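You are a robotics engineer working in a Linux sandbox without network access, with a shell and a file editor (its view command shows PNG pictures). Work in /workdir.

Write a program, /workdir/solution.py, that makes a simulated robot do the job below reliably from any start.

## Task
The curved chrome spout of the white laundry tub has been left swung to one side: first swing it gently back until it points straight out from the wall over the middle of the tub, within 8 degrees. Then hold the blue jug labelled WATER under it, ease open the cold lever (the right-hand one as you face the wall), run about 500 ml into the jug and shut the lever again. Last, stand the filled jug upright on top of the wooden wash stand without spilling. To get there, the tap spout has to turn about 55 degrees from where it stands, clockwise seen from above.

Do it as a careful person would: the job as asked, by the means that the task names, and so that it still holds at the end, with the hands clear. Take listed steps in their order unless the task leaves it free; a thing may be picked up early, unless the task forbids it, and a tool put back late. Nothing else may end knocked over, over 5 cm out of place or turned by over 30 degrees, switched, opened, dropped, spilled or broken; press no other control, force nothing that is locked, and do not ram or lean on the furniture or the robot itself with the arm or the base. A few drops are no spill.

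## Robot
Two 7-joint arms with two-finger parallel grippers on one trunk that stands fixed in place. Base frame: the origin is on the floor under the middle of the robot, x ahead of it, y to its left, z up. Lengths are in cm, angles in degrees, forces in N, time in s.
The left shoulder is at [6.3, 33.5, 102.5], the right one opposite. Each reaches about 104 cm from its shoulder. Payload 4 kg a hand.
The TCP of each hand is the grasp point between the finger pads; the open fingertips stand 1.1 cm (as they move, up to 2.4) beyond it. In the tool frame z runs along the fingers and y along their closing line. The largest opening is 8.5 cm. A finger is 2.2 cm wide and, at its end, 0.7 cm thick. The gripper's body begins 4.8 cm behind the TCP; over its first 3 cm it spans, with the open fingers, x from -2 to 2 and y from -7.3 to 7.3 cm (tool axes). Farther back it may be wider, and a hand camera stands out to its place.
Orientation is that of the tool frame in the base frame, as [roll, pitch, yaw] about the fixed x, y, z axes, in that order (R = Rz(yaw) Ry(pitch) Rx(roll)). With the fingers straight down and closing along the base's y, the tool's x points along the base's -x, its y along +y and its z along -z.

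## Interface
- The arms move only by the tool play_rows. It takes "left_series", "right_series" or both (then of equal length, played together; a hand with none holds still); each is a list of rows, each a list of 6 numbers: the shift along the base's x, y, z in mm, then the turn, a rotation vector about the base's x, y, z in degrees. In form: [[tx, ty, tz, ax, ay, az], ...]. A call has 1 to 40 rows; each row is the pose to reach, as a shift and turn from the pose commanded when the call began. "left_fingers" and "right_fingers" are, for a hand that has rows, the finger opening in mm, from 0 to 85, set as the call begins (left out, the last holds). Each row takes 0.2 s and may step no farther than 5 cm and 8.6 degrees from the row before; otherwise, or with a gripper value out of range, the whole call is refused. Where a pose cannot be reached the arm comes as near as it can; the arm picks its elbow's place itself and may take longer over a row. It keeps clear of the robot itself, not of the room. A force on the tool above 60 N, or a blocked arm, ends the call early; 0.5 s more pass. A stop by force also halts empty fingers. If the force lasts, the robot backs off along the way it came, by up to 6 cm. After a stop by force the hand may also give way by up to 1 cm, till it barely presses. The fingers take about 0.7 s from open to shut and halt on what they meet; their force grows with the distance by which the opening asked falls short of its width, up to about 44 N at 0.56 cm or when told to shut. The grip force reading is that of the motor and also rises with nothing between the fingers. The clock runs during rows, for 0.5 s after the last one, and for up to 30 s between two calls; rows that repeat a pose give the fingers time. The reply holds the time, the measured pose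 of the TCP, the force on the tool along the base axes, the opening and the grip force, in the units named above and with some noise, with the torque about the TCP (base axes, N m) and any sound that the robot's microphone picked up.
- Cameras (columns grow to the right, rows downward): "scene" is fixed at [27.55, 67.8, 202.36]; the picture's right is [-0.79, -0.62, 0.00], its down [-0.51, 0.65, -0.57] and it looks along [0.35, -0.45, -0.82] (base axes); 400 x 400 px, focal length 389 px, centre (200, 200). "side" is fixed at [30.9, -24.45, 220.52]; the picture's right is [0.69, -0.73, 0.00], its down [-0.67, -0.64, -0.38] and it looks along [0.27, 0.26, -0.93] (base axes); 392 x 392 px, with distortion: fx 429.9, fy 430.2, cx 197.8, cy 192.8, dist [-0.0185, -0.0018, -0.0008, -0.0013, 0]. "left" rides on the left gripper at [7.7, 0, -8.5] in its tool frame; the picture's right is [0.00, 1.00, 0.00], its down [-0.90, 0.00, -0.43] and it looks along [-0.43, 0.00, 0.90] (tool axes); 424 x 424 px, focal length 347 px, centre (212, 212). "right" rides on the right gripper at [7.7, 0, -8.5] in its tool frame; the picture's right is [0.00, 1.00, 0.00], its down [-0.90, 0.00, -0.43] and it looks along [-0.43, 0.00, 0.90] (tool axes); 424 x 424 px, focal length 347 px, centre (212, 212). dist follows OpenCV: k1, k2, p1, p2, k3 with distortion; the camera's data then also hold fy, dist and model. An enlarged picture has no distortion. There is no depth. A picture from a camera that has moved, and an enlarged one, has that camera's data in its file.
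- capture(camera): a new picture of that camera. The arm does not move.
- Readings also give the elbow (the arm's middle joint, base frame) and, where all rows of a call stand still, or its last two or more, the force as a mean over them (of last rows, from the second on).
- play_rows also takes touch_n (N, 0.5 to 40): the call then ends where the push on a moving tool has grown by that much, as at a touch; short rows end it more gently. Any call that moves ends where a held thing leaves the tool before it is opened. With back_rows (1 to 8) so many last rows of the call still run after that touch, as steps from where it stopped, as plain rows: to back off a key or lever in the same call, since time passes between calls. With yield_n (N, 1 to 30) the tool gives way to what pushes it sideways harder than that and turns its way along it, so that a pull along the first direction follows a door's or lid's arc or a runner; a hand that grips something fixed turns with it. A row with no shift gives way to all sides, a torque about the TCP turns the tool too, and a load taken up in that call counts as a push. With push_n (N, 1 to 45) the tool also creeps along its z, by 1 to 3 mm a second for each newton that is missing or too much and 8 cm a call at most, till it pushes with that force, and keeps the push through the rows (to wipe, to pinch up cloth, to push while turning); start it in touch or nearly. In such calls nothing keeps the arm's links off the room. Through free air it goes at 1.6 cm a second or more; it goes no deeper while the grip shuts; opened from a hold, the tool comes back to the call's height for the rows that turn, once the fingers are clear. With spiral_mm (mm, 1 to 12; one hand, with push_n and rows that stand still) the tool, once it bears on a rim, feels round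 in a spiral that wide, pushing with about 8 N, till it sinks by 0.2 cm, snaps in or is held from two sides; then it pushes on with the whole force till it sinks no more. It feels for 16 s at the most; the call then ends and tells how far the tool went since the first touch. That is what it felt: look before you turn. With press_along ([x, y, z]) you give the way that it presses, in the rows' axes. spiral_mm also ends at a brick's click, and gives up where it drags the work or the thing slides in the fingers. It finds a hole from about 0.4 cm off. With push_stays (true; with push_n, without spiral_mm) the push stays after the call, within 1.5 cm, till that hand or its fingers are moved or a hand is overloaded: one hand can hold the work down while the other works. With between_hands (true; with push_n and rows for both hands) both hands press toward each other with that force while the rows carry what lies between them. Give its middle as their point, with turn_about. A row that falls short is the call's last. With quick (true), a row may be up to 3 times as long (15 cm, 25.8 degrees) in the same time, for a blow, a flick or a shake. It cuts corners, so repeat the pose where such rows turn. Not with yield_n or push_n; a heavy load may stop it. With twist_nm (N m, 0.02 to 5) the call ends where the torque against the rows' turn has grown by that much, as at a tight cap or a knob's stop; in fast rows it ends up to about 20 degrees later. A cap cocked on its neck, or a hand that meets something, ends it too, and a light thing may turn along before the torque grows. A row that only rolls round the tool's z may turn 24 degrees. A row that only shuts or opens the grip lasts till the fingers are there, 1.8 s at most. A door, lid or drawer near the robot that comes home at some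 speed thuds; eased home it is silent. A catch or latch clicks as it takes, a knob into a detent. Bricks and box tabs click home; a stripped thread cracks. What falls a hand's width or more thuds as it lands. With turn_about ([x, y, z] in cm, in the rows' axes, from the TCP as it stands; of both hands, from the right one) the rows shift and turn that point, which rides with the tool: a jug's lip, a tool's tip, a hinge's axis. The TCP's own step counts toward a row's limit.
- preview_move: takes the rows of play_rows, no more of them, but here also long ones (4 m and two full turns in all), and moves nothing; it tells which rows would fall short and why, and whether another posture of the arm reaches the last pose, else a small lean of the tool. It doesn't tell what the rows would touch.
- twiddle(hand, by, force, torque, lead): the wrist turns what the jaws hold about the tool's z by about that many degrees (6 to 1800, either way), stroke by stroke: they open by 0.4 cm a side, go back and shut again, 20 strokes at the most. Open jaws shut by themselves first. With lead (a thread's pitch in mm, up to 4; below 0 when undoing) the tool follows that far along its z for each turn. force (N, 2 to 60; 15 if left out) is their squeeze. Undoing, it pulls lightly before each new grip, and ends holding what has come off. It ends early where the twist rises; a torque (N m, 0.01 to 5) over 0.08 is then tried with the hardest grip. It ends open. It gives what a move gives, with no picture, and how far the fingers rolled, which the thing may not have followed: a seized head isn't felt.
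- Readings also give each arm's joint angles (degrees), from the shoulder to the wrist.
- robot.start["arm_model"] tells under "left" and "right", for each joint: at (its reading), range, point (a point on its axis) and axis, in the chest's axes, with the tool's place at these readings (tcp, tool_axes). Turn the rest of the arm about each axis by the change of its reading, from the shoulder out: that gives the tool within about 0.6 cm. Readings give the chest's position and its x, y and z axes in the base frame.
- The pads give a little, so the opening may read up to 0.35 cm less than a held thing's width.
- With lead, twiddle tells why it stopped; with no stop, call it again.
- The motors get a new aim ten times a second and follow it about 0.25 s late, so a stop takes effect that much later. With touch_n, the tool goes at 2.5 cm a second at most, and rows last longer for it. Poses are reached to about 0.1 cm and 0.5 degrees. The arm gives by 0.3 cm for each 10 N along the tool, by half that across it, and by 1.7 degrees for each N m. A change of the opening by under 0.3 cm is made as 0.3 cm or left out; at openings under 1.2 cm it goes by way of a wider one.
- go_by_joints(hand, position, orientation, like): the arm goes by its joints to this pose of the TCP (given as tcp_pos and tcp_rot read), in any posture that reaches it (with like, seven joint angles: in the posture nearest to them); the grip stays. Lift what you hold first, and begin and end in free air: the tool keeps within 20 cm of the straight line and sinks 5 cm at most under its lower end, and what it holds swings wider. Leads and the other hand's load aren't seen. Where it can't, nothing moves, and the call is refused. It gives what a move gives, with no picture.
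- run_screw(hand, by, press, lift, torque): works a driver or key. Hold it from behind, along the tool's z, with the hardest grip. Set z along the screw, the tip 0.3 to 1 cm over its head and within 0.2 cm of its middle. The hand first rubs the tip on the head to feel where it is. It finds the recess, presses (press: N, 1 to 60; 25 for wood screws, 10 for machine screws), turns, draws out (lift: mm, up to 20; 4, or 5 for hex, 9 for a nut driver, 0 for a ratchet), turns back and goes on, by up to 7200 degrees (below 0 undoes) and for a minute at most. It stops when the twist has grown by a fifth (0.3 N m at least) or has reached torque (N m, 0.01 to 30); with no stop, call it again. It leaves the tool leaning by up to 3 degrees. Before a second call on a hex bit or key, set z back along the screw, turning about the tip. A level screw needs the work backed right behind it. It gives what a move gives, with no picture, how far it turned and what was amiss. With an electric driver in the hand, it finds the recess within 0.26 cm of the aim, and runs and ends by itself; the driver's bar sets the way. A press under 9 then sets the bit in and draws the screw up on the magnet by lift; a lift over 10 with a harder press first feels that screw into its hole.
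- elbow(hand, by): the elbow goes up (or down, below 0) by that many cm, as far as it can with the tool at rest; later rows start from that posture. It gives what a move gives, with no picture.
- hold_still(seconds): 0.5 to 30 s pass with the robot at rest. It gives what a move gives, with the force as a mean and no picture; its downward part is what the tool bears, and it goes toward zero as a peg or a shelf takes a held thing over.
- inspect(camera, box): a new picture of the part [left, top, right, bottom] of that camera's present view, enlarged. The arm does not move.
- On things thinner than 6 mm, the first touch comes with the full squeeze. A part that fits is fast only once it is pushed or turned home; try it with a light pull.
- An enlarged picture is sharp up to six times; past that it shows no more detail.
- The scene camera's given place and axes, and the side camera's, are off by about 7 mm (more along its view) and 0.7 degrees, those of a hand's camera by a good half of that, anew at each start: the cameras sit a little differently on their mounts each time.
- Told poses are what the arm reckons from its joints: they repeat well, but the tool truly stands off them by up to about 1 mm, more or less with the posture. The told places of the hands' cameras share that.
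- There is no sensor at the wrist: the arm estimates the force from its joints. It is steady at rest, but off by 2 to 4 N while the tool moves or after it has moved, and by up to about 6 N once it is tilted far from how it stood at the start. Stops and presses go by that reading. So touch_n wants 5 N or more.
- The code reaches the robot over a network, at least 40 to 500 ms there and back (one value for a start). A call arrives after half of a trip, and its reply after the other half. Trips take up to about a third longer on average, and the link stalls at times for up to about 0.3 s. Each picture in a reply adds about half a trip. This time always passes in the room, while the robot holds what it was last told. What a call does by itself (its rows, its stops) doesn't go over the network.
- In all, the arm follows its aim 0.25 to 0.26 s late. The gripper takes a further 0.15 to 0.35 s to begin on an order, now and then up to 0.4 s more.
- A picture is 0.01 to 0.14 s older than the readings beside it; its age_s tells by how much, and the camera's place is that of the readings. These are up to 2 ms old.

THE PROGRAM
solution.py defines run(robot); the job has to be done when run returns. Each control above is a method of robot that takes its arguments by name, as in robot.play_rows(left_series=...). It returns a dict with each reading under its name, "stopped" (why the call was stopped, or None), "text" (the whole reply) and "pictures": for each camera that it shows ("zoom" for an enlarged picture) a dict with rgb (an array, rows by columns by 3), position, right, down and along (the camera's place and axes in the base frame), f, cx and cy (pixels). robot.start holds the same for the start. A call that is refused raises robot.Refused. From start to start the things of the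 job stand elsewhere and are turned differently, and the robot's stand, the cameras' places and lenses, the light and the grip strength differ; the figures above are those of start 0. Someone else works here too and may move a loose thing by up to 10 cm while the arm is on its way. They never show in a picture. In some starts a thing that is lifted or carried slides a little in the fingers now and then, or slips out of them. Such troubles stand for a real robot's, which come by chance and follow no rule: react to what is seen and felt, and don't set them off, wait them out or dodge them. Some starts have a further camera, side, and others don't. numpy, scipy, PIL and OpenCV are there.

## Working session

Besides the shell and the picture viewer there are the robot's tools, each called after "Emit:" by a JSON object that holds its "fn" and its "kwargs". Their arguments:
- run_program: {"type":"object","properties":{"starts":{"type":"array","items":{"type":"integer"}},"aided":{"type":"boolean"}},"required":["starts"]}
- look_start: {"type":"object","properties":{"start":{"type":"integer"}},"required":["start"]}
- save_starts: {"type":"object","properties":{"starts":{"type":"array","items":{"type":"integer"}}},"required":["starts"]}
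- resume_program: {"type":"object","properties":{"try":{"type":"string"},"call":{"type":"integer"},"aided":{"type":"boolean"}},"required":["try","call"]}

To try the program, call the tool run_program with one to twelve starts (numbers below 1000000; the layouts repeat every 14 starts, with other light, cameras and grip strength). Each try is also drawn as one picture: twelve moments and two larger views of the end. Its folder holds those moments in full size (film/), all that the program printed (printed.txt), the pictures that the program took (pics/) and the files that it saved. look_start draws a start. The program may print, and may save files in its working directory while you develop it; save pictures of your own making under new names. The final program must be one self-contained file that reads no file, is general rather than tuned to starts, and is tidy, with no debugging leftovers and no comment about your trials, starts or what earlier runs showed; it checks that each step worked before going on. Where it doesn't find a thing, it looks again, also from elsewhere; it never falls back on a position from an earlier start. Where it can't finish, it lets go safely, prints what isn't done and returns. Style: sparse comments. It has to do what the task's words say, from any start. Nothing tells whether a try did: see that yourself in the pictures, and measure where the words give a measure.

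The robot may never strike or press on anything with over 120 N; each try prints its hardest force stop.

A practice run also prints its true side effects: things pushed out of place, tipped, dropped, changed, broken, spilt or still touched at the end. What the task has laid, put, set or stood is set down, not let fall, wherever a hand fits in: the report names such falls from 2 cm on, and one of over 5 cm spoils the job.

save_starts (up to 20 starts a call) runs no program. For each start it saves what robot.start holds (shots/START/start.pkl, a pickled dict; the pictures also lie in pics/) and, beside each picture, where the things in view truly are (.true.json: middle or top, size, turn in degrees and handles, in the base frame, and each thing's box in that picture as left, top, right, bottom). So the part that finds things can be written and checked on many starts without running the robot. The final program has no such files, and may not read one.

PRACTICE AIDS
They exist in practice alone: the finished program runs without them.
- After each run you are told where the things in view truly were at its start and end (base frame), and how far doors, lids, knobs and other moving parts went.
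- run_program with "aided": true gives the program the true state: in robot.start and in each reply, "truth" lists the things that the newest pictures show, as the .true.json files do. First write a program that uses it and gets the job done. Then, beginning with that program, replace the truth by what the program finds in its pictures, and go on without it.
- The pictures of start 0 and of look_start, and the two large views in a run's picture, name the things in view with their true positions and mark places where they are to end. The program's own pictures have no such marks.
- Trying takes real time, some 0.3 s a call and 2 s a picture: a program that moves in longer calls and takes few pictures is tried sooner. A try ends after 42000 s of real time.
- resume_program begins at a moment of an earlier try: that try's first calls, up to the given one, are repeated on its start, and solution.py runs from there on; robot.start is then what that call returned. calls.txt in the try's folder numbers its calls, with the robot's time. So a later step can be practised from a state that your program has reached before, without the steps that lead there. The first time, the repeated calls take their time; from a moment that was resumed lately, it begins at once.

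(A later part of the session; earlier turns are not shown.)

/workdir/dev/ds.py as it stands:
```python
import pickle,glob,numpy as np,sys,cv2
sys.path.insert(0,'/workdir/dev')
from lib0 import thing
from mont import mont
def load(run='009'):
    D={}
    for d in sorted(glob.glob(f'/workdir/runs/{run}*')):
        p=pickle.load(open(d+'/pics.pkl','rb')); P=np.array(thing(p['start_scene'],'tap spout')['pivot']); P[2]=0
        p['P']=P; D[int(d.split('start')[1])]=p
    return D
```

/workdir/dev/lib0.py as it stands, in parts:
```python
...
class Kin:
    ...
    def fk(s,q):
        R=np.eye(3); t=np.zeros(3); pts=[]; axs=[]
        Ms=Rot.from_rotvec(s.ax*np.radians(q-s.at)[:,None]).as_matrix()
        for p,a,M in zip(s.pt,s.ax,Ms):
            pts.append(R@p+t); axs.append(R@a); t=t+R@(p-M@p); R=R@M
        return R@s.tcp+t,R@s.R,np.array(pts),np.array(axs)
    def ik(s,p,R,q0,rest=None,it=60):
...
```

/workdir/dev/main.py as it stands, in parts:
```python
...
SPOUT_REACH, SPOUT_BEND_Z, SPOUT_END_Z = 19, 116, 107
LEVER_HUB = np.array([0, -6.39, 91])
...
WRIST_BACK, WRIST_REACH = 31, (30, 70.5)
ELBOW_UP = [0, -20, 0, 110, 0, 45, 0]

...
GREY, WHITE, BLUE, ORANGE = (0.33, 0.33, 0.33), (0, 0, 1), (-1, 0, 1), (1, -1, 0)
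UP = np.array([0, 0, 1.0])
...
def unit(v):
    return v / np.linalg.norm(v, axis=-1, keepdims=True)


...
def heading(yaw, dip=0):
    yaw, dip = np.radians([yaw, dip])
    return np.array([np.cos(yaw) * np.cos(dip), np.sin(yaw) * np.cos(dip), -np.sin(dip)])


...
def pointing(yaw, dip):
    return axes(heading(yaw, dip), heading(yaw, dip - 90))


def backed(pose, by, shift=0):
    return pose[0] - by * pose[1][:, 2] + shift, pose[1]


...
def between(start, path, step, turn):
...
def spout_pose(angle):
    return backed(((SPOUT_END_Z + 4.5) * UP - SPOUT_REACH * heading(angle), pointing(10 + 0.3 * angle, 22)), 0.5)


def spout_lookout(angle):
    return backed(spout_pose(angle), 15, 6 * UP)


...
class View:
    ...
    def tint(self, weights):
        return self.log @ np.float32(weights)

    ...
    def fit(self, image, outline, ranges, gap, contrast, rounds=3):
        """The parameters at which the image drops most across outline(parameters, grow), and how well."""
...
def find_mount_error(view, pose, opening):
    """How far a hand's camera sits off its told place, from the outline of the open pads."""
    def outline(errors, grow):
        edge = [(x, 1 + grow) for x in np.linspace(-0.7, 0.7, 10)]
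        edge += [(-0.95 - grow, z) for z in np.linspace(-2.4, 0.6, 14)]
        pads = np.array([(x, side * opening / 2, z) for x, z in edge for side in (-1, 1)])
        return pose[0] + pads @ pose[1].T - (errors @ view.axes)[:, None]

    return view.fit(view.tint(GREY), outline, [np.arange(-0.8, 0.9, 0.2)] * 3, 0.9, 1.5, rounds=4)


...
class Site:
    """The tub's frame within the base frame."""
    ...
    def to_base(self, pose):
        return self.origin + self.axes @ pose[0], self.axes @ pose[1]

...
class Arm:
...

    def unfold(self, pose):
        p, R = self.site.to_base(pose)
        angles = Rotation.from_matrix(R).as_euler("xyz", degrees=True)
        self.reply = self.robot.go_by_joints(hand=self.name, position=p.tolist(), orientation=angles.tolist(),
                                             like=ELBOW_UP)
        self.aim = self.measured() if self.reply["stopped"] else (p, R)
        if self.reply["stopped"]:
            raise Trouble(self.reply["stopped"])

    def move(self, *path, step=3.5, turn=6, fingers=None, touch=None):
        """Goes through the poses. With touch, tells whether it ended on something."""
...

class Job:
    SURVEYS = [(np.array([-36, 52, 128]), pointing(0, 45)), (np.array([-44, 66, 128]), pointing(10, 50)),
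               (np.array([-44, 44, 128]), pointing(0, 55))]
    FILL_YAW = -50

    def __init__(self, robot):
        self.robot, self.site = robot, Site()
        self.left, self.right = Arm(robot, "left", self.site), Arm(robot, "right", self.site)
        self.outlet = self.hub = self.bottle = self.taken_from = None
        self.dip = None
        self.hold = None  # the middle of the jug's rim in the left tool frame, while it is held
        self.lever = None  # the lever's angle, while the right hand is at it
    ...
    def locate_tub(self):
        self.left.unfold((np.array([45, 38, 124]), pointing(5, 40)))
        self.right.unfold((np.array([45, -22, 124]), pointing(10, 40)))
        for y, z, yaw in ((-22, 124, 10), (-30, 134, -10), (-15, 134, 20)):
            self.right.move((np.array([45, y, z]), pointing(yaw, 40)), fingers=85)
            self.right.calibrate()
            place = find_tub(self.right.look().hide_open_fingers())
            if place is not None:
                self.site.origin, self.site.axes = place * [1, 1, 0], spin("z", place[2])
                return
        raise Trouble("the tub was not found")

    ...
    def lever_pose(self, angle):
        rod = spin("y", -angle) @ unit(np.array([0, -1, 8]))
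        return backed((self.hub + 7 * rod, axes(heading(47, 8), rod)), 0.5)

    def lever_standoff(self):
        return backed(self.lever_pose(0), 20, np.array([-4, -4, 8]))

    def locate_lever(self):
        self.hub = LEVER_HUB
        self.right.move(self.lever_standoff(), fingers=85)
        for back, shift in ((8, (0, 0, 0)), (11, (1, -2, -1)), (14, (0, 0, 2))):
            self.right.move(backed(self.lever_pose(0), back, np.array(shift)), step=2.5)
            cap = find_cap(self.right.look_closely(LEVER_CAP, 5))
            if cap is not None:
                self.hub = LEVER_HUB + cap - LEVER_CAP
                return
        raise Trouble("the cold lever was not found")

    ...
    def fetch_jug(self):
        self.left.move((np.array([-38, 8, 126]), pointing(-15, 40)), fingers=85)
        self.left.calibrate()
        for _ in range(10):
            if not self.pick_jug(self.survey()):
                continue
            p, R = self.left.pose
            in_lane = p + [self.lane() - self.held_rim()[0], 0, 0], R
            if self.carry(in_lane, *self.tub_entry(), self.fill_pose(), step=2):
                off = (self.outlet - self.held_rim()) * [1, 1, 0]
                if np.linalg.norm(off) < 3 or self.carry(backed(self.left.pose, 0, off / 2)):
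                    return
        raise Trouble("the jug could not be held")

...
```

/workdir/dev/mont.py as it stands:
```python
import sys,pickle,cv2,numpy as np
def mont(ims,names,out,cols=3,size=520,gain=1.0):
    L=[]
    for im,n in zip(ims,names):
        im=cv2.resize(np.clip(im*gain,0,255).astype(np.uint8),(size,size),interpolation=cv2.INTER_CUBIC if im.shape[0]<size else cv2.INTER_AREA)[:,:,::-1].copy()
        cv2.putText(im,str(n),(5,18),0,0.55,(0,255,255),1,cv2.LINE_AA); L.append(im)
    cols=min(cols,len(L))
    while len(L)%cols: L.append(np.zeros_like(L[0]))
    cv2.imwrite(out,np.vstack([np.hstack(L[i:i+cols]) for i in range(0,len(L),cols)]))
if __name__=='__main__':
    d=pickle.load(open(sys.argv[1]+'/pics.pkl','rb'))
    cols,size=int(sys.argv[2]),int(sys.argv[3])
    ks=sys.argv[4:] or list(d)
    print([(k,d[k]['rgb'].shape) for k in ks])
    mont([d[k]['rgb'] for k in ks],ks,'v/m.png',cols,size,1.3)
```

```bash
cd /workdir; cut -c1-260 runs/010_start104/log.txt; cut -c1-200 runs/010_start111/log.txt
```

```text
   l 8.0 [45.0, 38.0, 124.0] F [-0.4, -0.9, -0.7] o 8.53 0.1 J [-3, -22, 4, 108, 0, 45, 3]  
   r 15.1 [45.0, -22.0, 124.1] F [2.3, -1.8, -0.5] o 8.53 0.0 J [6, -20, -10, 106, 3, 44, -8]  
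   r 16.0 [45.0, -22.0, 124.0] F [2.2, -1.9, -0.6] o 8.53 0.1 J [6, -20, -10, 106, 3, 44, -8]  
  pic 0 right right
fit -> ([-0.74, 0.89, -1.14], 0.23)
find_mount_error -> ([-0.74, 0.89, -1.14], 0.23)
  pic 1 right right
fit -> ([91.59, -15.84, 0.16], 0.39)
find_tub -> [91.59, -15.84, 0.16]
>> swing_spout
   r 19.4 [67.9, -37.9, 123.4] F [0.2, -0.3, -0.7] o 8.53 0.1 J [19, 20, 63, 93, -89, 70, 95]  
  pic 2 right right
find_spout -> 53.0
   r 21.0 [73.1, -34.5, 114.6] F [0.3, -2.3, 1.8] o 6.03 0.0 J [19, 30, 58, 98, -103, 66, 106]  
   r 24.9 [79.8, -31.2, 111.7] F [1.5, -0.7, 0.2] o 6.0 0.1 J [19, 39, 54, 89, -109, 62, 104]  
   r 26.3 [79.8, -31.3, 111.7] F [1.0, -2.1, 0.0] o 2.93 0.4 J [19, 39, 54, 90, -109, 62, 104]  
   r 32.9 [72.1, -15.7, 111.7] F [-0.4, -2.8, 0.5] o 2.93 0.1 J [62, 30, 64, 108, -132, 23, 111]  
   r 34.4 [72.1, -15.6, 111.7] F [0.3, -2.4, 0.1] o 6.0 0.0 J [62, 30, 64, 108, -132, 23, 111]  
   r 35.8 [64.8, -16.9, 114.7] F [0.4, 0.0, -0.3] o 6.0 0.1 J [81, 20, 78, 117, -133, 18, 118]  
   r 38.4 [58.5, -18.4, 123.2] F [1.6, -0.3, 0.8] o 8.53 0.0 J [177, 6, 162, 114, -142, -5, 139]  
  pic 3 right right
find_spout -> 0.0
>> locate_lever
   r 40.5 [59.2, -19.4, 122.5] F [1.1, -1.5, 0.6] o 8.53 0.0 J [176, 6, 165, 115, -149, -1, 147]  ['right hand out of reach, approached as far as the arm can: row 1 (row 1: joint 1, 5, 7 at its end (1 is at the shoulder); short by 1.8 cm and 3.0 degrees)']
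>> let_go
   l 8.1 [45.0, 38.0, 124.0] F [-0.6, -1.5, 0.2] o 8.53 0.0 J [-2, -22, 5, 108, 0, 44, 2]  
   r 16.8 [45.0, -22.0, 124.0] F [-0.3, -3.5, -0.2] o 8.53 0.0 J [6, -20, -10, 106, 3, 44, -8]  
   r 17.6 [45.0, -22.0, 124.0] F [-0.4, -3.5, -0.2] o 8.53 0.1 J [6, -20, -10, 106, 3, 44, -8]  
  pic 0 right right
fit -> ([-0.64, 0.76, -0.99], 0.16)
find_mount_error -> ([-0.64, 0.76, -0.99], 0.16)
  pic 1 right right
fit -> ([77.72, -15.28, -0.16], 0.25)
find_tub -> [77.72, -15.28, -0.16]
>> swing_spout
   r 20.1 [53.9, -37.2, 123.3] F [1.5, -3.4, 0.0] o 8.53 0.1 J [64, -32, 67, 112, -22, 26, 58]  
  pic 2 right right
find_spout -> 51.0
   r 22.3 [58.6, -33.4, 114.8] F [-1.8, -3.9, -0.5] o 6.05 0.0 J [86, -36, 81, 122, -22, 3, 61]  
   r 26.8 [65.3, -30.3, 111.7] F [0.5, -2.1, -3.5] o 6.05 0.0 J [107, -38, 96, 117, -21, -5, 61]  
   r 28.2 [65.3, -30.3, 111.7] F [-0.3, -4.5, -1.8] o 2.92 0.9 J [107, -38, 96, 117, -21, -5, 61]  
   r 34.8 [58.2, -15.0, 111.7] F [-0.9, -5.5, 0.3] o 2.92 0.3 J [141, -13, 106, 128, -53, -35, 50]  
   r 36.2 [58.2, -15.0, 111.7] F [-0.8, -5.1, 0.1] o 6.05 0.0 J [141, -13, 106, 128, -53, -36, 50]  
   r 38.1 [50.9, -16.2, 114.8] F [0.8, -3.4, -2.1] o 6.05 0.1 J [155, 15, 136, 133, -20, -10, 8]  
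   r 39.5 [44.5, -17.7, 123.4] F [1.2, -2.7, 0.0] o 8.53 0.0 J [170, 30, 158, 125, -17, 15, 7]  
  pic 3 right right
find_spout -> 1.5
>> locate_lever
   r 44.2 [59.8, -41.3, 108.8] F [2.6, -5.9, -2.6] o 8.53 0.2 J [113, -39, 149, 104, -73, 69, 131]  
   r 46.6 [72.0, -28.7, 99.1] F [2.1, -3.6, -1.4] o 8.53 0.1 J [134, -55, 146, 100, -90, 50, 147]  
  pic 4 right right
  pic 5 right zoom
find_cap -> [0.14, -6.73, 91.0]
>> fetch_jug
   l 50.2 [39.8, -7.2, 126.0] F [-1.1, 0.7, 0.4] o 8.53 0.1 J [-52, -21, -94, 79, 7, 56, -37]  
  pic 6 left left
fit -> ([0.99, 0.62, -1.21], 0.14)
find_mount_error -> ([0.99, 0.62, -1.21], 0.14)
   l 53.6 [41.9, 36.8, 128.0] F [1.5, -2.1, 1.7] o 8.53 0.1 J [1, -22, 8, 96, -3, 61, 8]  
  pic 7 left left
fit -> ([-1.75, 59.75], 0.77)
find_jug -> [-1.75, 59.75]
fit -> ([-4.5, 42.38], 0.45)
find_bottle -> [-4.5, 42.38]
>> pick_jug
choose_pinch -> (-20.0, 45.0)
   l 57.8 [74.4, 39.6, 108.0] F [-0.9, -0.4, 1.2] o 3.2 0.0 J [-4, 29, 20, 80, -53, 46, 68]  
  pic 8 left left
fit -> ([-1.25, 59.62], 0.59)
find_jug -> [-1.25, 59.62]
   l 60.7 [74.8, 39.5, 103.4] F [-0.3, -0.9, 3.1] o 3.2 0.0 J [-6, 31, 16, 84, -58, 41, 75]  
  pic 9 left left
fit -> ([-1.06, 59.77, 103.41], 0.81)
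find_rim -> [-1.06, 59.77, 103.41]
   l 62.4 [74.8, 39.5, 103.4] F [0.1, -0.4, 4.0] o 0.79 34.4 J [-6, 31, 16, 84, -57, 41, 75]  
   l 65.5 [72.7, 41.6, 108.0] F [0.6, -0.3, 0.9] o 0.72 34.1 J [-7, 27, 20, 82, -54, 48, 71]  
  pic 10 left left
fit -> ([-3.02, 61.37, 107.8], 0.65)
find_rim -> [-3.02, 61.37, 107.8]
check_hold -> 1.0
   hold [0.13, -4.96, 0.55]
pick_jug -> 1.0
   l 67.6 [59.8, 41.6, 108.2] F [0.2, -1.5, 2.5] o 0.0 27.0 J [-11, 12, 18, 105, -55, 44, 82] stopped in row 7 (left hand): the held thing left the tool; the commanded pose is now the measured one ['s
check_hold -> 0.0
   hold None
check_hold -> 0.0
   hold None
>> leave_jug
   l 69.0 [59.8, 41.6, 108.1] F [0.6, -1.4, 2.2] o 4.0 0.0 J [-11, 12, 18, 105, -55, 44, 82]  
   l 69.8 [59.8, 41.6, 108.1] F [0.6, -1.3, 2.2] o 4.0 0.0 J [-11, 12, 18, 105, -55, 44, 82]  
   l 72.1 [41.8, 36.8, 128.0] F [1.1, 0.1, 0.7] o 8.53 0.0 J [-13, -22, 1, 97, -11, 62, 16]  
  pic 11 left left
fit -> ([-10.12, 59.75], 0.83)
find_jug -> [-10.12, 59.75]
fit -> ([-4.5, 42.38], 0.45)
find_bottle -> [-4.5, 42.38]
>> pick_jug
choose_pinch -> (0.0, 60.0)
   l 76.0 [67.6, 39.4, 108.0] F [0.0, -1.2, 0.9] o 3.28 0.1 J [-9, 22, -1, 80, -5, 48, 10]  
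  pic 12 left left
fit -> ([-9.75, 59.62], 0.6)
find_jug -> [-9.75, 59.62]
   l 79.4 [68.0, 39.3, 102.0] F [-1.3, -0.5, 3.4] o 3.28 0.1 J [-9, 25, -2, 87, -5, 38, 11]  
  pic 13 left left
fit -> ([-9.79, 59.79, 103.35], 0.81)
find_rim -> [-9.79, 59.79, 103.35]
   l 81.8 [68.0, 39.2, 102.1] F [-0.7, -0.8, 4.9] o 0.83 34.0 J [-9, 25, -2, 87, -5, 38, 11]  
   l 84.2 [65.1, 39.2, 106.8] F [0.7, 0.0, 0.2] o 0.72 33.4 J [-10, 19, -2, 87, -5, 44, 11]  
  pic 14 left left
fit -> ([-12.75, 59.38, 108.04], 0.78)
find_rim -> [-12.75, 59.38, 108.04]
check_hold -> 1.0
   hold [0.62, -4.9, -1.07]
pick_jug -> 1.0
   l 93.1 [52.0, -15.3, 96.0] F [0.1, 1.1, 0.4] o 0.61 32.5 J [35, 35, -17, 84, 14, 33, -6]  
   l 94.2 [53.1, -18.8, 96.0] F [-0.9, 1.0, 0.6] o 0.61 32.7 J [38, 39, -16, 76, 15, 36, -7]  
  pic 15 left left
fit -> ([-20.98, -0.28, 96.79], 0.52)
find_rim -> [-20.98, -0.28, 96.79]
check_hold -> 1.0
   hold [0.18, -4.92, -0.8]
>> fill_jug
   r 95.9 [72.1, -28.1, 99.2] F [1.5, -6.6, -1.4] o 3.53 0.0 J [134, -55, 145, 100, -90, 49, 148]  
   r 99.7 [77.5, -22.3, 98.0] F [0.9, -6.0, -3.4] o 3.53 0.0 J [144, -59, 144, 92, -95, 44, 148]  
   r 101.1 [77.8, -22.7, 98.0] F [5.7, -9.4, -3.5] o 1.3 34.2 J [143, -59, 144, 92, -95, 44, 149]  
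>> draw_water
  hold 102.7 -81 0.61
   r 105.8 [74.4, -22.6, 97.2] F [9.1, -8.3, -2.2] o 1.3 34.1 J [153, -53, 164, 99, -105, 60, 176]  
  hold 107.4 -21 0.61
  hold 109.0 18 0.61
  hold 110.6 58 0.61
  hold 112.2 94 0.61
  hold 113.8 125 0.61
  hold 115.4 161 0.61
  hold 117.0 196 0.61
  hold 118.6 233 0.61
  hold 120.2 272 0.61
  hold 121.8 307 0.61
  hold 123.4 346 0.61
   r 127.6 [78.2, -22.4, 98.2] F [0.6, -8.9, -1.1] o 1.37 34.0 J [145, -58, 146, 92, -96, 44, 145]  
draw_water -> 500.0
>> shut_tap
   r 129.2 [78.1, -22.3, 98.0] F [2.9, -4.6, -2.2] o 4.0 0.0 J [145, -59, 145, 91, -95, 45, 143]  
   r 131.0 [72.7, -28.1, 99.2] F [3.8, -5.3, -3.1] o 4.0 0.0 J [136, -55, 146, 99, -90, 50, 143]  
  hold 134.3 416 0.61
  hold 137.4 418 0.61
  hold 140.5 419 0.61
  hold 143.6 420 0.61
  pic 16 left left
fit -> ([-20.94, -0.28, 96.79], 0.53)
find_rim -> [-20.94, -0.28, 96.79]
check_hold -> 1.0
   hold [0.21, -4.95, -0.79]
   r 146.3 [60.0, -40.8, 108.9] F [1.9, -5.9, -1.4] o 8.53 0.1 J [113, -39, 148, 105, -73, 68, 131]  
>> stand_jug
   l 150.3 [49.6, -6.5, 108.0] F [0.7, -2.8, -5.6] o 0.61 33.2 J [21, 20, -25, 85, 6, 47, 4]  
  pic 17 left left
fit -> ([-24.46, 12.11, 109.32], 0.52)
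find_rim -> [-24.46, 12.11, 109.32]
check_hold -> 1.0
   hold [0.41, -5.05, -1.28]
  pic 18 scene scene
find_free_spot -> [-22.0, 54.0]
choose_pinch -> (0.0, 60.0)
   l 157.6 [56.1, 33.8, 105.6] F [1.3, -0.8, -3.7] o 0.61 33.1 J [-5, 8, -4, 104, 0, 38, 2]  
  pic 19 left left
fit -> ([-21.94, 54.0, 107.07], 0.68)
find_rim -> [-21.94, 54.0, 107.07]
check_hold -> 1.0
   hold [0.5, -5.05, -1.31]
>> lower_jug
   l 162.1 [56.1, 33.7, 102.8] F [0.7, -2.1, -0.6] o 0.61 33.4 J [-5, 9, -4, 108, 1, 33, 1] stopped in row 18 (left hand): the force on the tool changed by as much as was asked; the commanded pose now
>> leave_jug
   l 163.5 [56.2, 33.7, 102.8] F [0.5, -1.7, 1.5] o 4.0 0.0 J [-5, 9, -4, 108, 0, 33, 1]  
   l 165.1 [56.1, 33.7, 108.0] F [-0.4, -2.6, -0.5] o 4.0 0.1 J [-5, 6, -4, 101, 0, 43, 2]  
lower_jug -> 1.0
   l 167.1 [43.8, 38.9, 118.0] F [-0.2, 0.1, 1.3] o 8.5 0.1 J [-6, -24, 10, 121, -17, 34, 27]  
  pic 20 left left
fit -> ([-20.62, 53.88], 0.8)
find_jug -> [-20.62, 53.88]
   l 168.5 [41.7, 36.9, 128.0] F [0.0, -1.4, 1.7] o 8.5 0.1 J [-11, -22, 2, 97, -10, 62, 15]  
fit -> ([6.65], 0.17)
find_water -> 484.11
```

```bash
cd /workdir; python - <<'E'
s=open('dev/main.py').read()
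def rep(a,b):
    global s
    assert s.count(a)==1,(a,s.count(a)); s=s.replace(a,b)
rep("view.fit(view.tint(GREY), outline","view.fit(-view.tint(GREY), outline")
rep('''    return backed(((SPOUT_END_Z + 4.5) * UP - SPOUT_REACH * heading(angle), pointing(10 + 0.3 * angle, 22)), 0.5)
''','''    yaw = np.interp(angle, [-60, -10, 55], [-25, 30, 40])  # from the right, which keeps the wrist bent
    return backed(((SPOUT_END_Z + 4.5) * UP - SPOUT_REACH * heading(angle), pointing(yaw, 15)), 0.5)
''')
rep("return backed(spout_pose(angle), 15, 6 * UP)","return backed(spout_pose(angle), 15, 4 * UP)")
rep("ELBOW_UP = [0, -20, 0, 110, 0, 45, 0]",'POSTURES = {"left": [0, -20, 0, 110, 0, 45, 0], "right": [-10, -20, 0, 115, 90, -45, -70]}')
rep("like=ELBOW_UP","like=POSTURES[self.name]")
rep('''        self.right.unfold((np.array([45, -22, 124]), pointing(10, 40)))
        for y, z, yaw in ((-22, 124, 10), (-30, 134, -10), (-15, 134, 20)):
            self.right.move((np.array([45, y, z]), pointing(yaw, 40)), fingers=85)
''','''        self.right.unfold(self.TUB_LOOKOUTS[0])
        for pose in self.TUB_LOOKOUTS:
            self.right.move(pose, fingers=85)
''')
rep('''class Job:
''','''class Job:
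    TUB_LOOKOUTS = [(np.array([46, -28, 124]), pointing(28, 28)), (np.array([46, -38, 134]), pointing(15, 35)),
                    (np.array([46, -20, 134]), pointing(35, 35))]  # in the base frame
''')
rep("(np.array([-38, 8, 126]), pointing(-15, 40))","(np.array([-32, 6, 126]), pointing(-40, 45))")
rep('''        self.hub = LEVER_HUB
''','''        self.hub = LEVER_HUB
''')
open('dev/main.py','w').write(s)
E
cat > dev/t11.py <<'E'
from ds import *
import main as M
from lib0 import Kin
np.set_printoptions(suppress=True,linewidth=200,precision=0)
for s in range(14):
    st=pickle.load(open(f'shots/{s}/start.pkl','rb')); k=Kin(st,'right'); q0=np.array(st['right_joint angles'])
    q,e=k.ik(*M.Job.TUB_LOOKOUTS[0],M.POSTURES['right'])
    T=np.array([k.fk(q0+t*(q-q0))[0] for t in np.linspace(0,1,30)]); d=M.unit(T[-1]-T[0]); off=np.linalg.norm(np.cross(T-T[0],d),axis=1).max()
    print(s,q0,q,T.min(0),T.max(0),round(off))
print(k.rng.T)
for P in ([78.2,-15,0],[83.2,-10,0],[93.2,-15,0]):
    S=M.Site(); S.origin=np.array(P); J=M.Job.__new__(M.Job); J.hub=M.LEVER_HUB
    qq=q; cur=M.Job.TUB_LOOKOUTS[0]
    for n,pose in [('look',M.spout_lookout(55)),('sp',M.spout_pose(55)),('sp0',M.spout_pose(0)),('b',M.backed(M.spout_pose(0),8)),('look0',M.spout_lookout(0)),('so',J.lever_standoff()),('l',J.lever_pose(0)),('l30',J.lever_pose(30))]:
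        for x in M.between(cur,[S.to_base(pose)],3,6): qq,e=k.ik(*x,qq,it=10)
        cur=x; print(P,n,qq,round(e,1),round(np.linalg.norm(M.backed(x,31)[0]-[6.3,-33.5,102.5])))
E
python dev/t11.py
```

```text
0 [ -13.    7.   31.   67.   -4.  107. -137.] [ -26.  -19.    0.  116.  119.  -55. -102.] [ 33. -77. 122.] [ 55. -28. 145.] 31
1 [ -15.    7.   34.   66.   -4.  108. -133.] [ -26.  -19.    0.  116.  119.  -55. -102.] [ 32. -79. 123.] [ 55. -28. 145.] 31
2 [ 29.   4.  -3.  73.   0. 102. 148.] [ -26.  -19.    0.  116.  119.  -55. -102.] [ 34. -41. 120.] [ 61. -15. 144.] 16
3 [ -16.    6.   29.   72.   -3.  103. -135.] [ -26.  -19.    0.  116.  119.  -55. -102.] [ 32. -78. 120.] [ 55. -28. 143.] 31
4 [ 33.   6.  -0.  71.   0. 103. 146.] [ -26.  -19.    0.  116.  119.  -55. -102.] [ 35. -40. 120.] [ 62. -13. 144.] 17
5 [ 31.   4.  -0.  74.   0. 102. 148.] [ -26.  -19.    0.  116.  119.  -55. -102.] [ 34. -41. 120.] [ 61. -16. 144.] 16
6 [ 31.   5.  -2.  72.   0. 103. 147.] [ -26.  -19.    0.  116.  119.  -55. -102.] [ 35. -40. 120.] [ 62. -14. 144.] 17
7 [ -15.    6.   30.   72.   -3.  103. -136.] [ -26.  -19.    0.  116.  119.  -55. -102.] [ 33. -77. 120.] [ 55. -28. 143.] 31
8 [ -15.    8.   34.   63.   -5.  110. -133.] [ -26.  -19.    0.  116.  119.  -55. -102.] [ 32. -79. 124.] [ 55. -28. 146.] 30
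9 [ -14.    6.   34.   72.   -3.  103. -133.] [ -26.  -19.    0.  116.  119.  -55. -102.] [ 32. -78. 120.] [ 55. -28. 143.] 31
10 [ 30.   7.  -4.  70.   0. 103. 145.] [ -26.  -19.    0.  116.  119.  -55. -102.] [ 35. -39. 120.] [ 62. -13. 144.] 18
11 [ 30.   5.  -4.  73.   0. 103. 147.] [ -26.  -19.    0.  116.  119.  -55. -102.] [ 35. -40. 120.] [ 61. -15. 144.] 17
12 [ -16.    6.   32.   72.   -3.  103. -134.] [ -26.  -19.    0.  116.  119.  -55. -102.] [ 32. -78. 120.] [ 55. -28. 143.] 31
13 [ -34.    6.    9.   72.   -1.  103. -137.] [ -26.  -19.    0.  116.  119.  -55. -102.] [ 32. -77. 120.] [ 55. -28. 144.] 31
[[-175. -126. -175.    2. -175. -117. -175.]
 [ 175.  126.  175.  145.  175.  117.  175.]]
[78.2, -15, 0] look [-30.  14.  18. 106.  98. -83. -61.] 0.0 45
[78.2, -15, 0] sp [-17.  26.  11. 106.  83. -65. -51.] 0.0 45
[78.2, -15, 0] sp0 [  7.  10.   3. 130.  42. -42. -27.] 0.0 32
[78.2, -15, 0] b [  0.  -1.   6. 138.  57. -44. -36.] 0.0 28
[78.2, -15, 0] look0 [ -3. -17.  13. 136.  85. -43. -63.] 0.0 29
[78.2, -15, 0] so [-23.  38.  29. 104.  87. -99. -47.] 0.0 46
[78.2, -15, 0] l [ -2.  54.  18.  91.  63. -77. -44.] 0.0 52
[78.2, -15, 0] l30 [ -0.  53.  22.  98.  61. -83. -16.] 0.0 49
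[83.2, -10, 0] look [-26.  15.  10. 105.  94. -72. -63.] 0.0 45
[83.2, -10, 0] sp [-13.  29.   4. 100.  79. -56. -53.] 0.0 47
[83.2, -10, 0] sp0 [ 13.  16.   0. 121.  33. -36. -22.] 0.0 37
[83.2, -10, 0] b [  7.   6.   0. 130.  42. -38. -29.] 0.0 32
[83.2, -10, 0] look0 [  3.  -9.   4. 131.  69. -33. -55.] 0.0 32
[83.2, -10, 0] so [-21.  37.  20. 102.  83. -88. -49.] 0.0 47
[83.2, -10, 0] l [ -1.  57.  11.  81.  63. -67. -47.] 0.0 56
[83.2, -10, 0] l30 [  1.  55.  15.  89.  59. -72. -18.] 0.0 53
[93.2, -15, 0] look [-28.  29.   7.  83.  96. -71. -72.] 0.0 55
[93.2, -15, 0] sp [-16.  41.   3.  76.  88. -57. -67.] 0.0 58
[93.2, -15, 0] sp0 [  2.  26.  -1. 105.  52. -36. -38.] 0.0 45
[93.2, -15, 0] b [ -4.  17.  -1. 115.  59. -40. -41.] 0.0 40
[93.2, -15, 0] look0 [-10.   5.   0. 117.  76. -42. -58.] 0.0 39
[93.2, -15, 0] so [-29.  48.   6.  76.  88. -80. -62.] 0.0 58
[93.2, -15, 0] l [ -9.  69.   3.  49.  79. -59. -67.] 0.0 67
[93.2, -15, 0] l30 [-10.  65.   3.  61.  75. -61. -34.] 0.0 63
```

```bash
cd /workdir; python - <<'E'
s=open('dev/main.py').read()
def rep(a,b):
    global s
    assert s.count(a)==1,(a,s.count(a)); s=s.replace(a,b)
rep('POSTURES = {"left": [0, -20, 0, 110, 0, 45, 0], "right": [-10, -20, 0, 115, 90, -45, -70]}','WRIST_DOWN = [0, -20, 0, 110, 0, 45, 0]\nWRIST_LEFT = [-20, -20, 0, 115, 110, -50, -95]')
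rep("def unfold(self, pose):","def unfold(self, pose, posture):")
rep("like=POSTURES[self.name]","like=posture")
rep('''        self.left.unfold((np.array([45, 38, 124]), pointing(5, 40)))
        self.right.unfold(self.TUB_LOOKOUTS[0])
''','''        self.left.unfold((np.array([45, 38, 124]), pointing(5, 40)), WRIST_DOWN)
        self.right.unfold((np.array([45, -30, 124]), pointing(5, 40)), WRIST_DOWN)
        self.right.unfold(self.TUB_LOOKOUTS[0], WRIST_LEFT)
''')
open('dev/main.py','w').write(s)
E
python - <<'E'
import sys; sys.path.insert(0,'dev')
from ds import *
import main as M
from lib0 import Kin
st=pickle.load(open(f'shots/0/start.pkl','rb')); k=Kin(st,'right')
q0,e=k.ik(np.array([45,-30,124]),M.pointing(5,40),M.WRIST_DOWN); q,e=k.ik(*M.Job.TUB_LOOKOUTS[0],M.WRIST_LEFT)
T=np.array([k.fk(q0+t*(q-q0))[0] for t in np.linspace(0,1,30)]); print(q0.round(),q.round(),T.min(0),T.max(0))
E
cat dev/main.py dev/tail.py > solution.py
```

```text
[  3. -22.   0. 108.  -2.  45.   3.] [ -26.  -19.    0.  116.  119.  -56. -102.] [ 45.         -42.14160496 124.        ] [ 53.30213143 -28.         142.42660527]
```

Emit:
{"fn": "run_program", "kwargs": {"starts": [125,118,113,122]}}

```text
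start 125: the program ran to its end; ended at 156 s after 70 calls; force stops 0; side effects: none; picture: runs/011_start125/film.png
truly, at the start (base frame, cm): tap spout middle [73.7, -21.4, 113.0], turned to 55.0 degrees (shut 0.0, open 60.0); water jug middle [76.7, 44.7, 97.0], turned -30.0 degrees; wash stand top [56.0, 38.0, 90.0], turned -90.0 degrees; wash sponge middle [39.0, 27.0, 91.8]; hand cleaner pump middle [71.1, 27.0, 110.6], slid to -0.0 (shut 0.0, open 2.2); muddy hub cover middle [39.0, 47.3, 91.6], turned -90.0 degrees
truly, at the end (base frame, cm): tap spout middle [70.4, -15.5, 113.0], turned to 3.2 degrees (shut 0.0, open 60.0); water jug middle [56.5, 37.9, 97.0], turned -15.0 degrees; wash stand top [56.0, 38.0, 90.0], turned -90.0 degrees; cold tap middle [78.2, -21.4, 93.1], turned to -0.0 degrees (shut 0.0, open 85.0); hand cleaner pump middle [71.1, 27.0, 110.6], slid to -0.0 (shut 0.0, open 2.2); wash sponge middle [39.0, 27.0, 91.8]; hardware tin middle [76.7, 50.6, 135.0], turned -91.0 degrees; safety goggles middle [78.4, 27.8, 142.7], turned 90.0 degrees; muddy hub cover middle [39.0, 47.3, 91.6], turned -90.0 degrees; hot tap middle [78.2, -8.7, 93.1], turned to 0.0 degrees (shut 0.0, open 85.0); hand cleaner bottle middle [74.0, 27.0, 98.5], turned -90.0 degrees
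truly, parts that move: tap spout turns from 0 (shut) to 60 (open) degrees: 55 at the start, 3.2 to 55 on the way, 3.2 at the end; hand cleaner pump slides from 0 (shut) to 22 (open) mm: -0 at the start, -0 to -0 on the way, -0 at the end; cold tap turns from 0 (shut) to 85 (open) degrees: -0 at the start, -0 to 29.5 on the way, -0 at the end; hot tap turns from 0 (shut) to 85 (open) degrees: 0 at the start, 0 to 0 on the way, 0 at the end
The jug stands on the wash stand; its water line shows about 516 ml.

start 118: the program ran to its end; ended at 160 s after 68 calls; force stops 0; side effects: none; picture: runs/011_start118/film.png
truly, at the start (base frame, cm): tap spout middle [88.7, -21.4, 113.0], turned to 55.0 degrees (shut 0.0, open 60.0); water jug middle [67.5, 47.1, 97.0], turned 179.0 degrees; wash stand top [71.0, 38.0, 90.0], turned -90.0 degrees; wash sponge middle [54.0, 27.0, 91.8]
truly, at the end (base frame, cm): tap spout middle [85.4, -15.1, 113.0], turned to 0.3 degrees (shut 0.0, open 60.0); water jug middle [74.1, 38.2, 97.0], turned -180.0 degrees; wash stand top [71.0, 38.0, 90.0], turned -90.0 degrees; cold tap middle [93.2, -21.4, 93.1], turned to -0.0 degrees (shut 0.0, open 85.0); hand cleaner pump middle [86.1, 27.0, 110.6], slid to -0.0 (shut 0.0, open 2.2); hardware tin middle [91.7, 50.6, 135.0], turned -91.0 degrees; safety goggles middle [93.4, 27.8, 142.7], turned 90.0 degrees; wash sponge middle [54.0, 27.0, 91.8]; muddy hub cover middle [54.0, 44.6, 91.6], turned -90.0 degrees; hot tap middle [93.2, -8.7, 93.1], turned to 0.0 degrees (shut 0.0, open 85.0); hand cleaner bottle middle [89.0, 27.0, 98.5], turned -90.0 degrees
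truly, parts that move: tap spout turns from 0 (shut) to 60 (open) degrees: 55 at the start, 0.3 to 55 on the way, 0.3 at the end; hand cleaner pump slides from 0 (shut) to 22 (open) mm: -0 at the start, -0 to -0 on the way, -0 at the end; cold tap turns from 0 (shut) to 85 (open) degrees: -0 at the start, -0 to 30 on the way, -0 at the end; hot tap turns from 0 (shut) to 85 (open) degrees: 0 at the start, 0 to 0 on the way, 0 at the end
The jug stands on the wash stand; its water line shows about 500 ml.

start 113: the program ran to its end; ended at 193 s after 82 calls; force stops 0; side effects: none; picture: runs/011_start113/film.png
truly, at the start (base frame, cm): tap spout middle [78.7, -21.4, 113.0], turned to 55.0 degrees (shut 0.0, open 60.0); water jug middle [82.1, 45.0, 97.0], turned -64.0 degrees; wash stand top [61.0, 38.0, 90.0], turned -90.0 degrees; wash sponge middle [44.0, 27.0, 91.8]; hand cleaner pump middle [76.1, 27.0, 110.6], slid to -0.0 (shut 0.0, open 2.2)
truly, at the end (base frame, cm): tap spout middle [75.4, -15.2, 113.0], turned to 0.9 degrees (shut 0.0, open 60.0); water jug middle [61.4, 38.2, 97.0], turned -69.0 degrees; wash stand top [61.0, 38.0, 90.0], turned -90.0 degrees; cold tap middle [83.2, -21.4, 93.1], turned to -0.0 degrees (shut 0.0, open 85.0); hand cleaner pump middle [76.1, 27.0, 110.6], slid to -0.0 (shut 0.0, open 2.2); wash sponge middle [44.0, 27.0, 91.8]; hardware tin middle [81.7, 50.6, 135.0], turned -91.0 degrees; safety goggles middle [83.4, 27.8, 142.7], turned 90.0 degrees; hot tap middle [83.2, -8.7, 93.1], turned to 0.0 degrees (shut 0.0, open 85.0); muddy hub cover middle [44.0, 59.5, 91.6], turned -90.0 degrees; hardware tin middle [82.2, 62.3, 135.0], turned -93.0 degrees; hand cleaner bottle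 middle [79.0, 27.0, 98.5], turned -90.0 degrees
truly, parts that move: tap spout turns from 0 (shut) to 60 (open) degrees: 55 at the start, 0.9 to 55 on the way, 0.9 at the end; hand cleaner pump slides from 0 (shut) to 22 (open) mm: -0 at the start, -0 to -0 on the way, -0 at the end; cold tap turns from 0 (shut) to 85 (open) degrees: -0 at the start, -0 to 29.1 on the way, -0 at the end; hot tap turns from 0 (shut) to 85 (open) degrees: 0 at the start, 0 to 0 on the way, 0 at the end
The jug stands on the wash stand; its water line shows about 468 ml.

start 122: the program ran to its end; ended at 157 s after 69 calls; force stops 0; side effects: none; picture: runs/011_start122/film.png
truly, at the start (base frame, cm): tap spout middle [78.7, -16.4, 113.0], turned to 55.0 degrees (shut 0.0, open 60.0); water jug middle [42.2, 46.7, 97.0], turned -97.0 degrees; wash stand top [61.0, 43.0, 90.0], turned -90.0 degrees; wash sponge middle [44.0, 32.0, 91.8]
truly, at the end (base frame, cm): tap spout middle [75.4, -10.0, 113.0], turned to -0.5 degrees (shut 0.0, open 60.0); water jug middle [56.4, 45.4, 97.0], turned -100.0 degrees; wash stand top [61.0, 43.0, 90.0], turned -90.0 degrees; cold tap middle [83.2, -16.4, 93.1], turned to -0.0 degrees (shut 0.0, open 85.0); hand cleaner pump middle [76.1, 32.0, 110.6], slid to -0.0 (shut 0.0, open 2.2); hardware tin middle [81.7, 55.6, 135.0], turned -91.0 degrees; wash sponge middle [44.0, 32.0, 91.8]; safety goggles middle [83.4, 32.8, 142.7], turned 90.0 degrees; hot tap middle [83.2, -3.7, 93.1], turned to 0.0 degrees (shut 0.0, open 85.0); muddy hub cover middle [44.0, 59.8, 91.6], turned -90.0 degrees; hardware tin middle [82.2, 67.3, 135.0], turned -93.0 degrees; hand cleaner bottle middle [79.0, 32.0, 98.5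], turned -90.0 degrees
truly, parts that move: tap spout turns from 0 (shut) to 60 (open) degrees: 55 at the start, -0.5 to 55 on the way, -0.5 at the end; hand cleaner pump slides from 0 (shut) to 22 (open) mm: -0 at the start, -0 to -0 on the way, -0 at the end; cold tap turns from 0 (shut) to 85 (open) degrees: -0 at the start, -0 to 29.9 on the way, -0 at the end; hot tap turns from 0 (shut) to 85 (open) degrees: 0 at the start, 0 to 0 on the way, 0 at the end
The jug stands on the wash stand; its water line shows about 496 ml.
```

```bash
cd /workdir; cat > dev/brief.py <<'E'
import sys,glob,re,ast
import numpy as np
for d in sorted(glob.glob(f'runs/{sys.argv[1]}*')):
    L=open(d+'/log.txt').read().split('\n'); out=[]; q=None; J={'l':[],'r':[]}; F={'l':[0],'r':[0]}; H=[]
    for l in L:
        if l.startswith('fit ->'): q=ast.literal_eval(l[7:])[1]
        elif l.startswith('find_mount'): out.append(f'M{q}'); q=None
        elif l.startswith('find_tub'): out.append(f'T{l[12:]}{q}'); q=None
        elif l.startswith('find_spout'): out.append('S'+l[14:])
        elif l.startswith('find_cap'): out.append('C'+l[12:-7]+']')
        elif l.startswith(('find_jug','find_bottle','find_rim','find_water')): out.append(f'{l[5]}{q}'.replace('0.','.')); q=None
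        elif l.startswith('choose_pinch'): out.append(l[16:].replace('.0',''))
        elif l.startswith('>> ') and l[3:] in('lower_jug','leave_jug','let_go','draw_water','shut_tap'): out.append(l[3:].upper())
        elif l.startswith('  hold'): H.append(float(l.split()[2]))
        elif 'left the tool' in l: out.append('LOST')
        elif 'out of reach' in l or '!!' in l or 'Error' in l: out.append('!!'+l[-150:])
        if q is not None and not l.startswith('fit'): out.append(f'MISS{q}'); q=None
        m=re.match(r'   ([lr]) .* F (\[.*?\]) .* J (\[.*?\])',l)
        if m: J[m[1]].append(ast.literal_eval(m[3])); F[m[1]].append(np.linalg.norm(ast.literal_eval(m[2])))
    print(d.split('start')[1],' '.join(out).replace(', ',','),'| W',H and H[-1]-H[0],'| J',*[np.abs(J[h]).max(0) for h in 'lr' if J[h]],'F',*[round(max(F[h])) for h in 'lr'])
E
python dev/brief.py 011; sed -n '/>> pick_jug/,/>> fill_jug/p' runs/011_start113/log.txt | cut -c1-150 | grep -v '^fit\|pic \|check_hold'
```

```text
113 M0.7 T[82.88,-15.75,-0.47]0.33 S52.0 S1.5 C[0.51,-6.56] M0.52 j.77 b.41 (-20,45) j.4 r.81 r.64 r.65 LOWER_JUG LEAVE_JUG j.78 b.4 (-10,45) j.45 r.85 r.73 r.62 DRAW_WATER SHUT_TAP r.59 r.62 (0,45) r.61 LOWER_JUG LEAVE_JUG j.78 w.14 | W 466.0 | J [ 39  39  34 117  43  58  65] [ 28  58  20 132 121  92 103] F 4 26
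118 M0.66 T[93.75,-14.91,-0.31]0.39 S52.0 S2.5 C[-0.5,-7.37] M0.5 j.85 b.41 (0,60) j.59 r.84 r.82 r.62 DRAW_WATER SHUT_TAP r.6 r.63 (0,60) r.75 LOWER_JUG LEAVE_JUG j.82 w.12 | W 327.0 | J [ 33  58  24 108  22  59  27] [ 29  70  10 117 120  80 102] F 6 17
122 M0.66 T[83.44,-10.03,-0.62]0.33 S54.0 S1.5 C[-0.14,-7.2] M0.5 j.69 b.42 (0,60) j.62 r.87 r.78 r.59 DRAW_WATER SHUT_TAP r.6 r.48 (0,60) r.79 LOWER_JUG LEAVE_JUG j.75 w.2 | W 466.0 | J [ 36  39  24 127  34  60  54] [ 23  57  21 131 120  89 102] F 8 15
125 M0.66 T[78.47,-15.84,0.16]0.24 S48.5 S2.0 C[-0.29,-6.44] M0.53 j.77 b.48 (-20,45) j.43 r.8 r.63 r.59 DRAW_WATER SHUT_TAP r.59 r.62 (0,45) r.64 LOWER_JUG LEAVE_JUG j.75 w.16 | W 436.0 | J [ 48  35  41 123  54  61  72] [ 28  54  29 138 120 100 102] F 8 19
>> pick_jug
choose_pinch -> (-20.0, 45.0)
   l 66.8 [80.6, 39.8, 108.0] F [-1.5, 0.0, 2.0] o 3.2 0.0 J [-13, 37, 4, 65, -39, 46, 56]  
find_jug -> [-1.12, 60.25]
   l 70.1 [80.5, 39.7, 103.3] F [-0.2, -0.7, 2.3] o 3.2 0.0 J [-15, 38, 1, 71, -42, 40, 61]  
find_rim -> [-1.19, 60.58, 104.05]
   l 72.1 [80.5, 39.7, 103.4] F [0.1, -0.4, 2.7] o 0.79 43.9 J [-14, 38, 1, 71, -42, 39, 61]  
   l 74.6 [77.4, 39.7, 108.0] F [0.9, 0.0, 0.8] o 0.79 43.8 J [-15, 32, 2, 73, -40, 44, 58]  
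find_rim -> [-3.59, 59.68, 107.8]
   hold [0.28, -4.8, 0.7]
   l 76.3 [76.9, 40.3, 106.8] F [0.0, -0.1, 1.8] o 0.79 43.8 J [-16, 32, 1, 75, -41, 42, 61]  
find_rim -> [-4.54, 60.47, 107.55]
   hold [0.69, -4.87, -0.37]
>> lower_jug
   l 82.0 [76.9, 40.3, 103.5] F [-1.4, 0.3, 3.9] o 0.79 43.5 J [-17, 34, -1, 79, -43, 37, 65] stopped in row 22 (left hand): the force on the tool cha
>> leave_jug
   l 83.5 [76.9, 40.3, 103.5] F [-0.7, 0.7, 2.3] o 3.99 0.1 J [-17, 34, -1, 78, -43, 38, 65]  
   l 85.1 [76.9, 40.3, 108.0] F [-0.6, -1.2, 0.9] o 3.99 0.0 J [-16, 32, 1, 73, -40, 44, 59]  
lower_jug -> 1.0
pick_jug -> 0.0
   l 88.1 [47.3, 36.6, 128.0] F [0.1, -0.5, 1.7] o 8.51 0.0 J [-10, -15, 1, 93, -10, 58, 13]  
find_jug -> [-4.5, 60.12]
find_bottle -> [-4.25, 42.12]
>> pick_jug
choose_pinch -> (-10.0, 45.0)
   l 92.0 [78.0, 39.4, 108.0] F [-1.7, -0.2, 1.2] o 3.17 0.1 J [-12, 31, -1, 76, -28, 34, 39]  
find_jug -> [-4.5, 60.0]
   l 95.4 [78.0, 39.3, 103.2] F [-0.2, -1.2, 1.5] o 3.17 0.0 J [-14, 33, -4, 81, -30, 27, 44]  
find_rim -> [-4.51, 60.34, 104.05]
   l 97.5 [78.0, 39.3, 103.4] F [0.4, -0.1, 3.1] o 0.82 43.5 J [-14, 33, -4, 81, -30, 27, 44]  
   l 100.0 [75.7, 41.2, 108.1] F [-0.1, -0.5, 0.8] o 0.79 44.0 J [-16, 28, -3, 80, -29, 34, 43]  
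find_rim -> [-6.72, 61.69, 108.89]
   hold [0.65, -4.95, -0.46]
pick_jug -> 1.0
   l 109.3 [55.4, -8.4, 96.0] F [-0.3, 0.5, 1.6] o 0.79 44.4 J [19, 31, -22, 104, -14, 3, 30]  
   l 111.3 [58.3, -19.1, 96.0] F [-0.3, 0.9, 1.1] o 0.79 44.1 J [39, 39, -6, 86, -14, 12, 21]  
find_rim -> [-20.49, -0.73, 96.04]
   hold [0.32, -5.0, 0.27]
>> fill_jug
```

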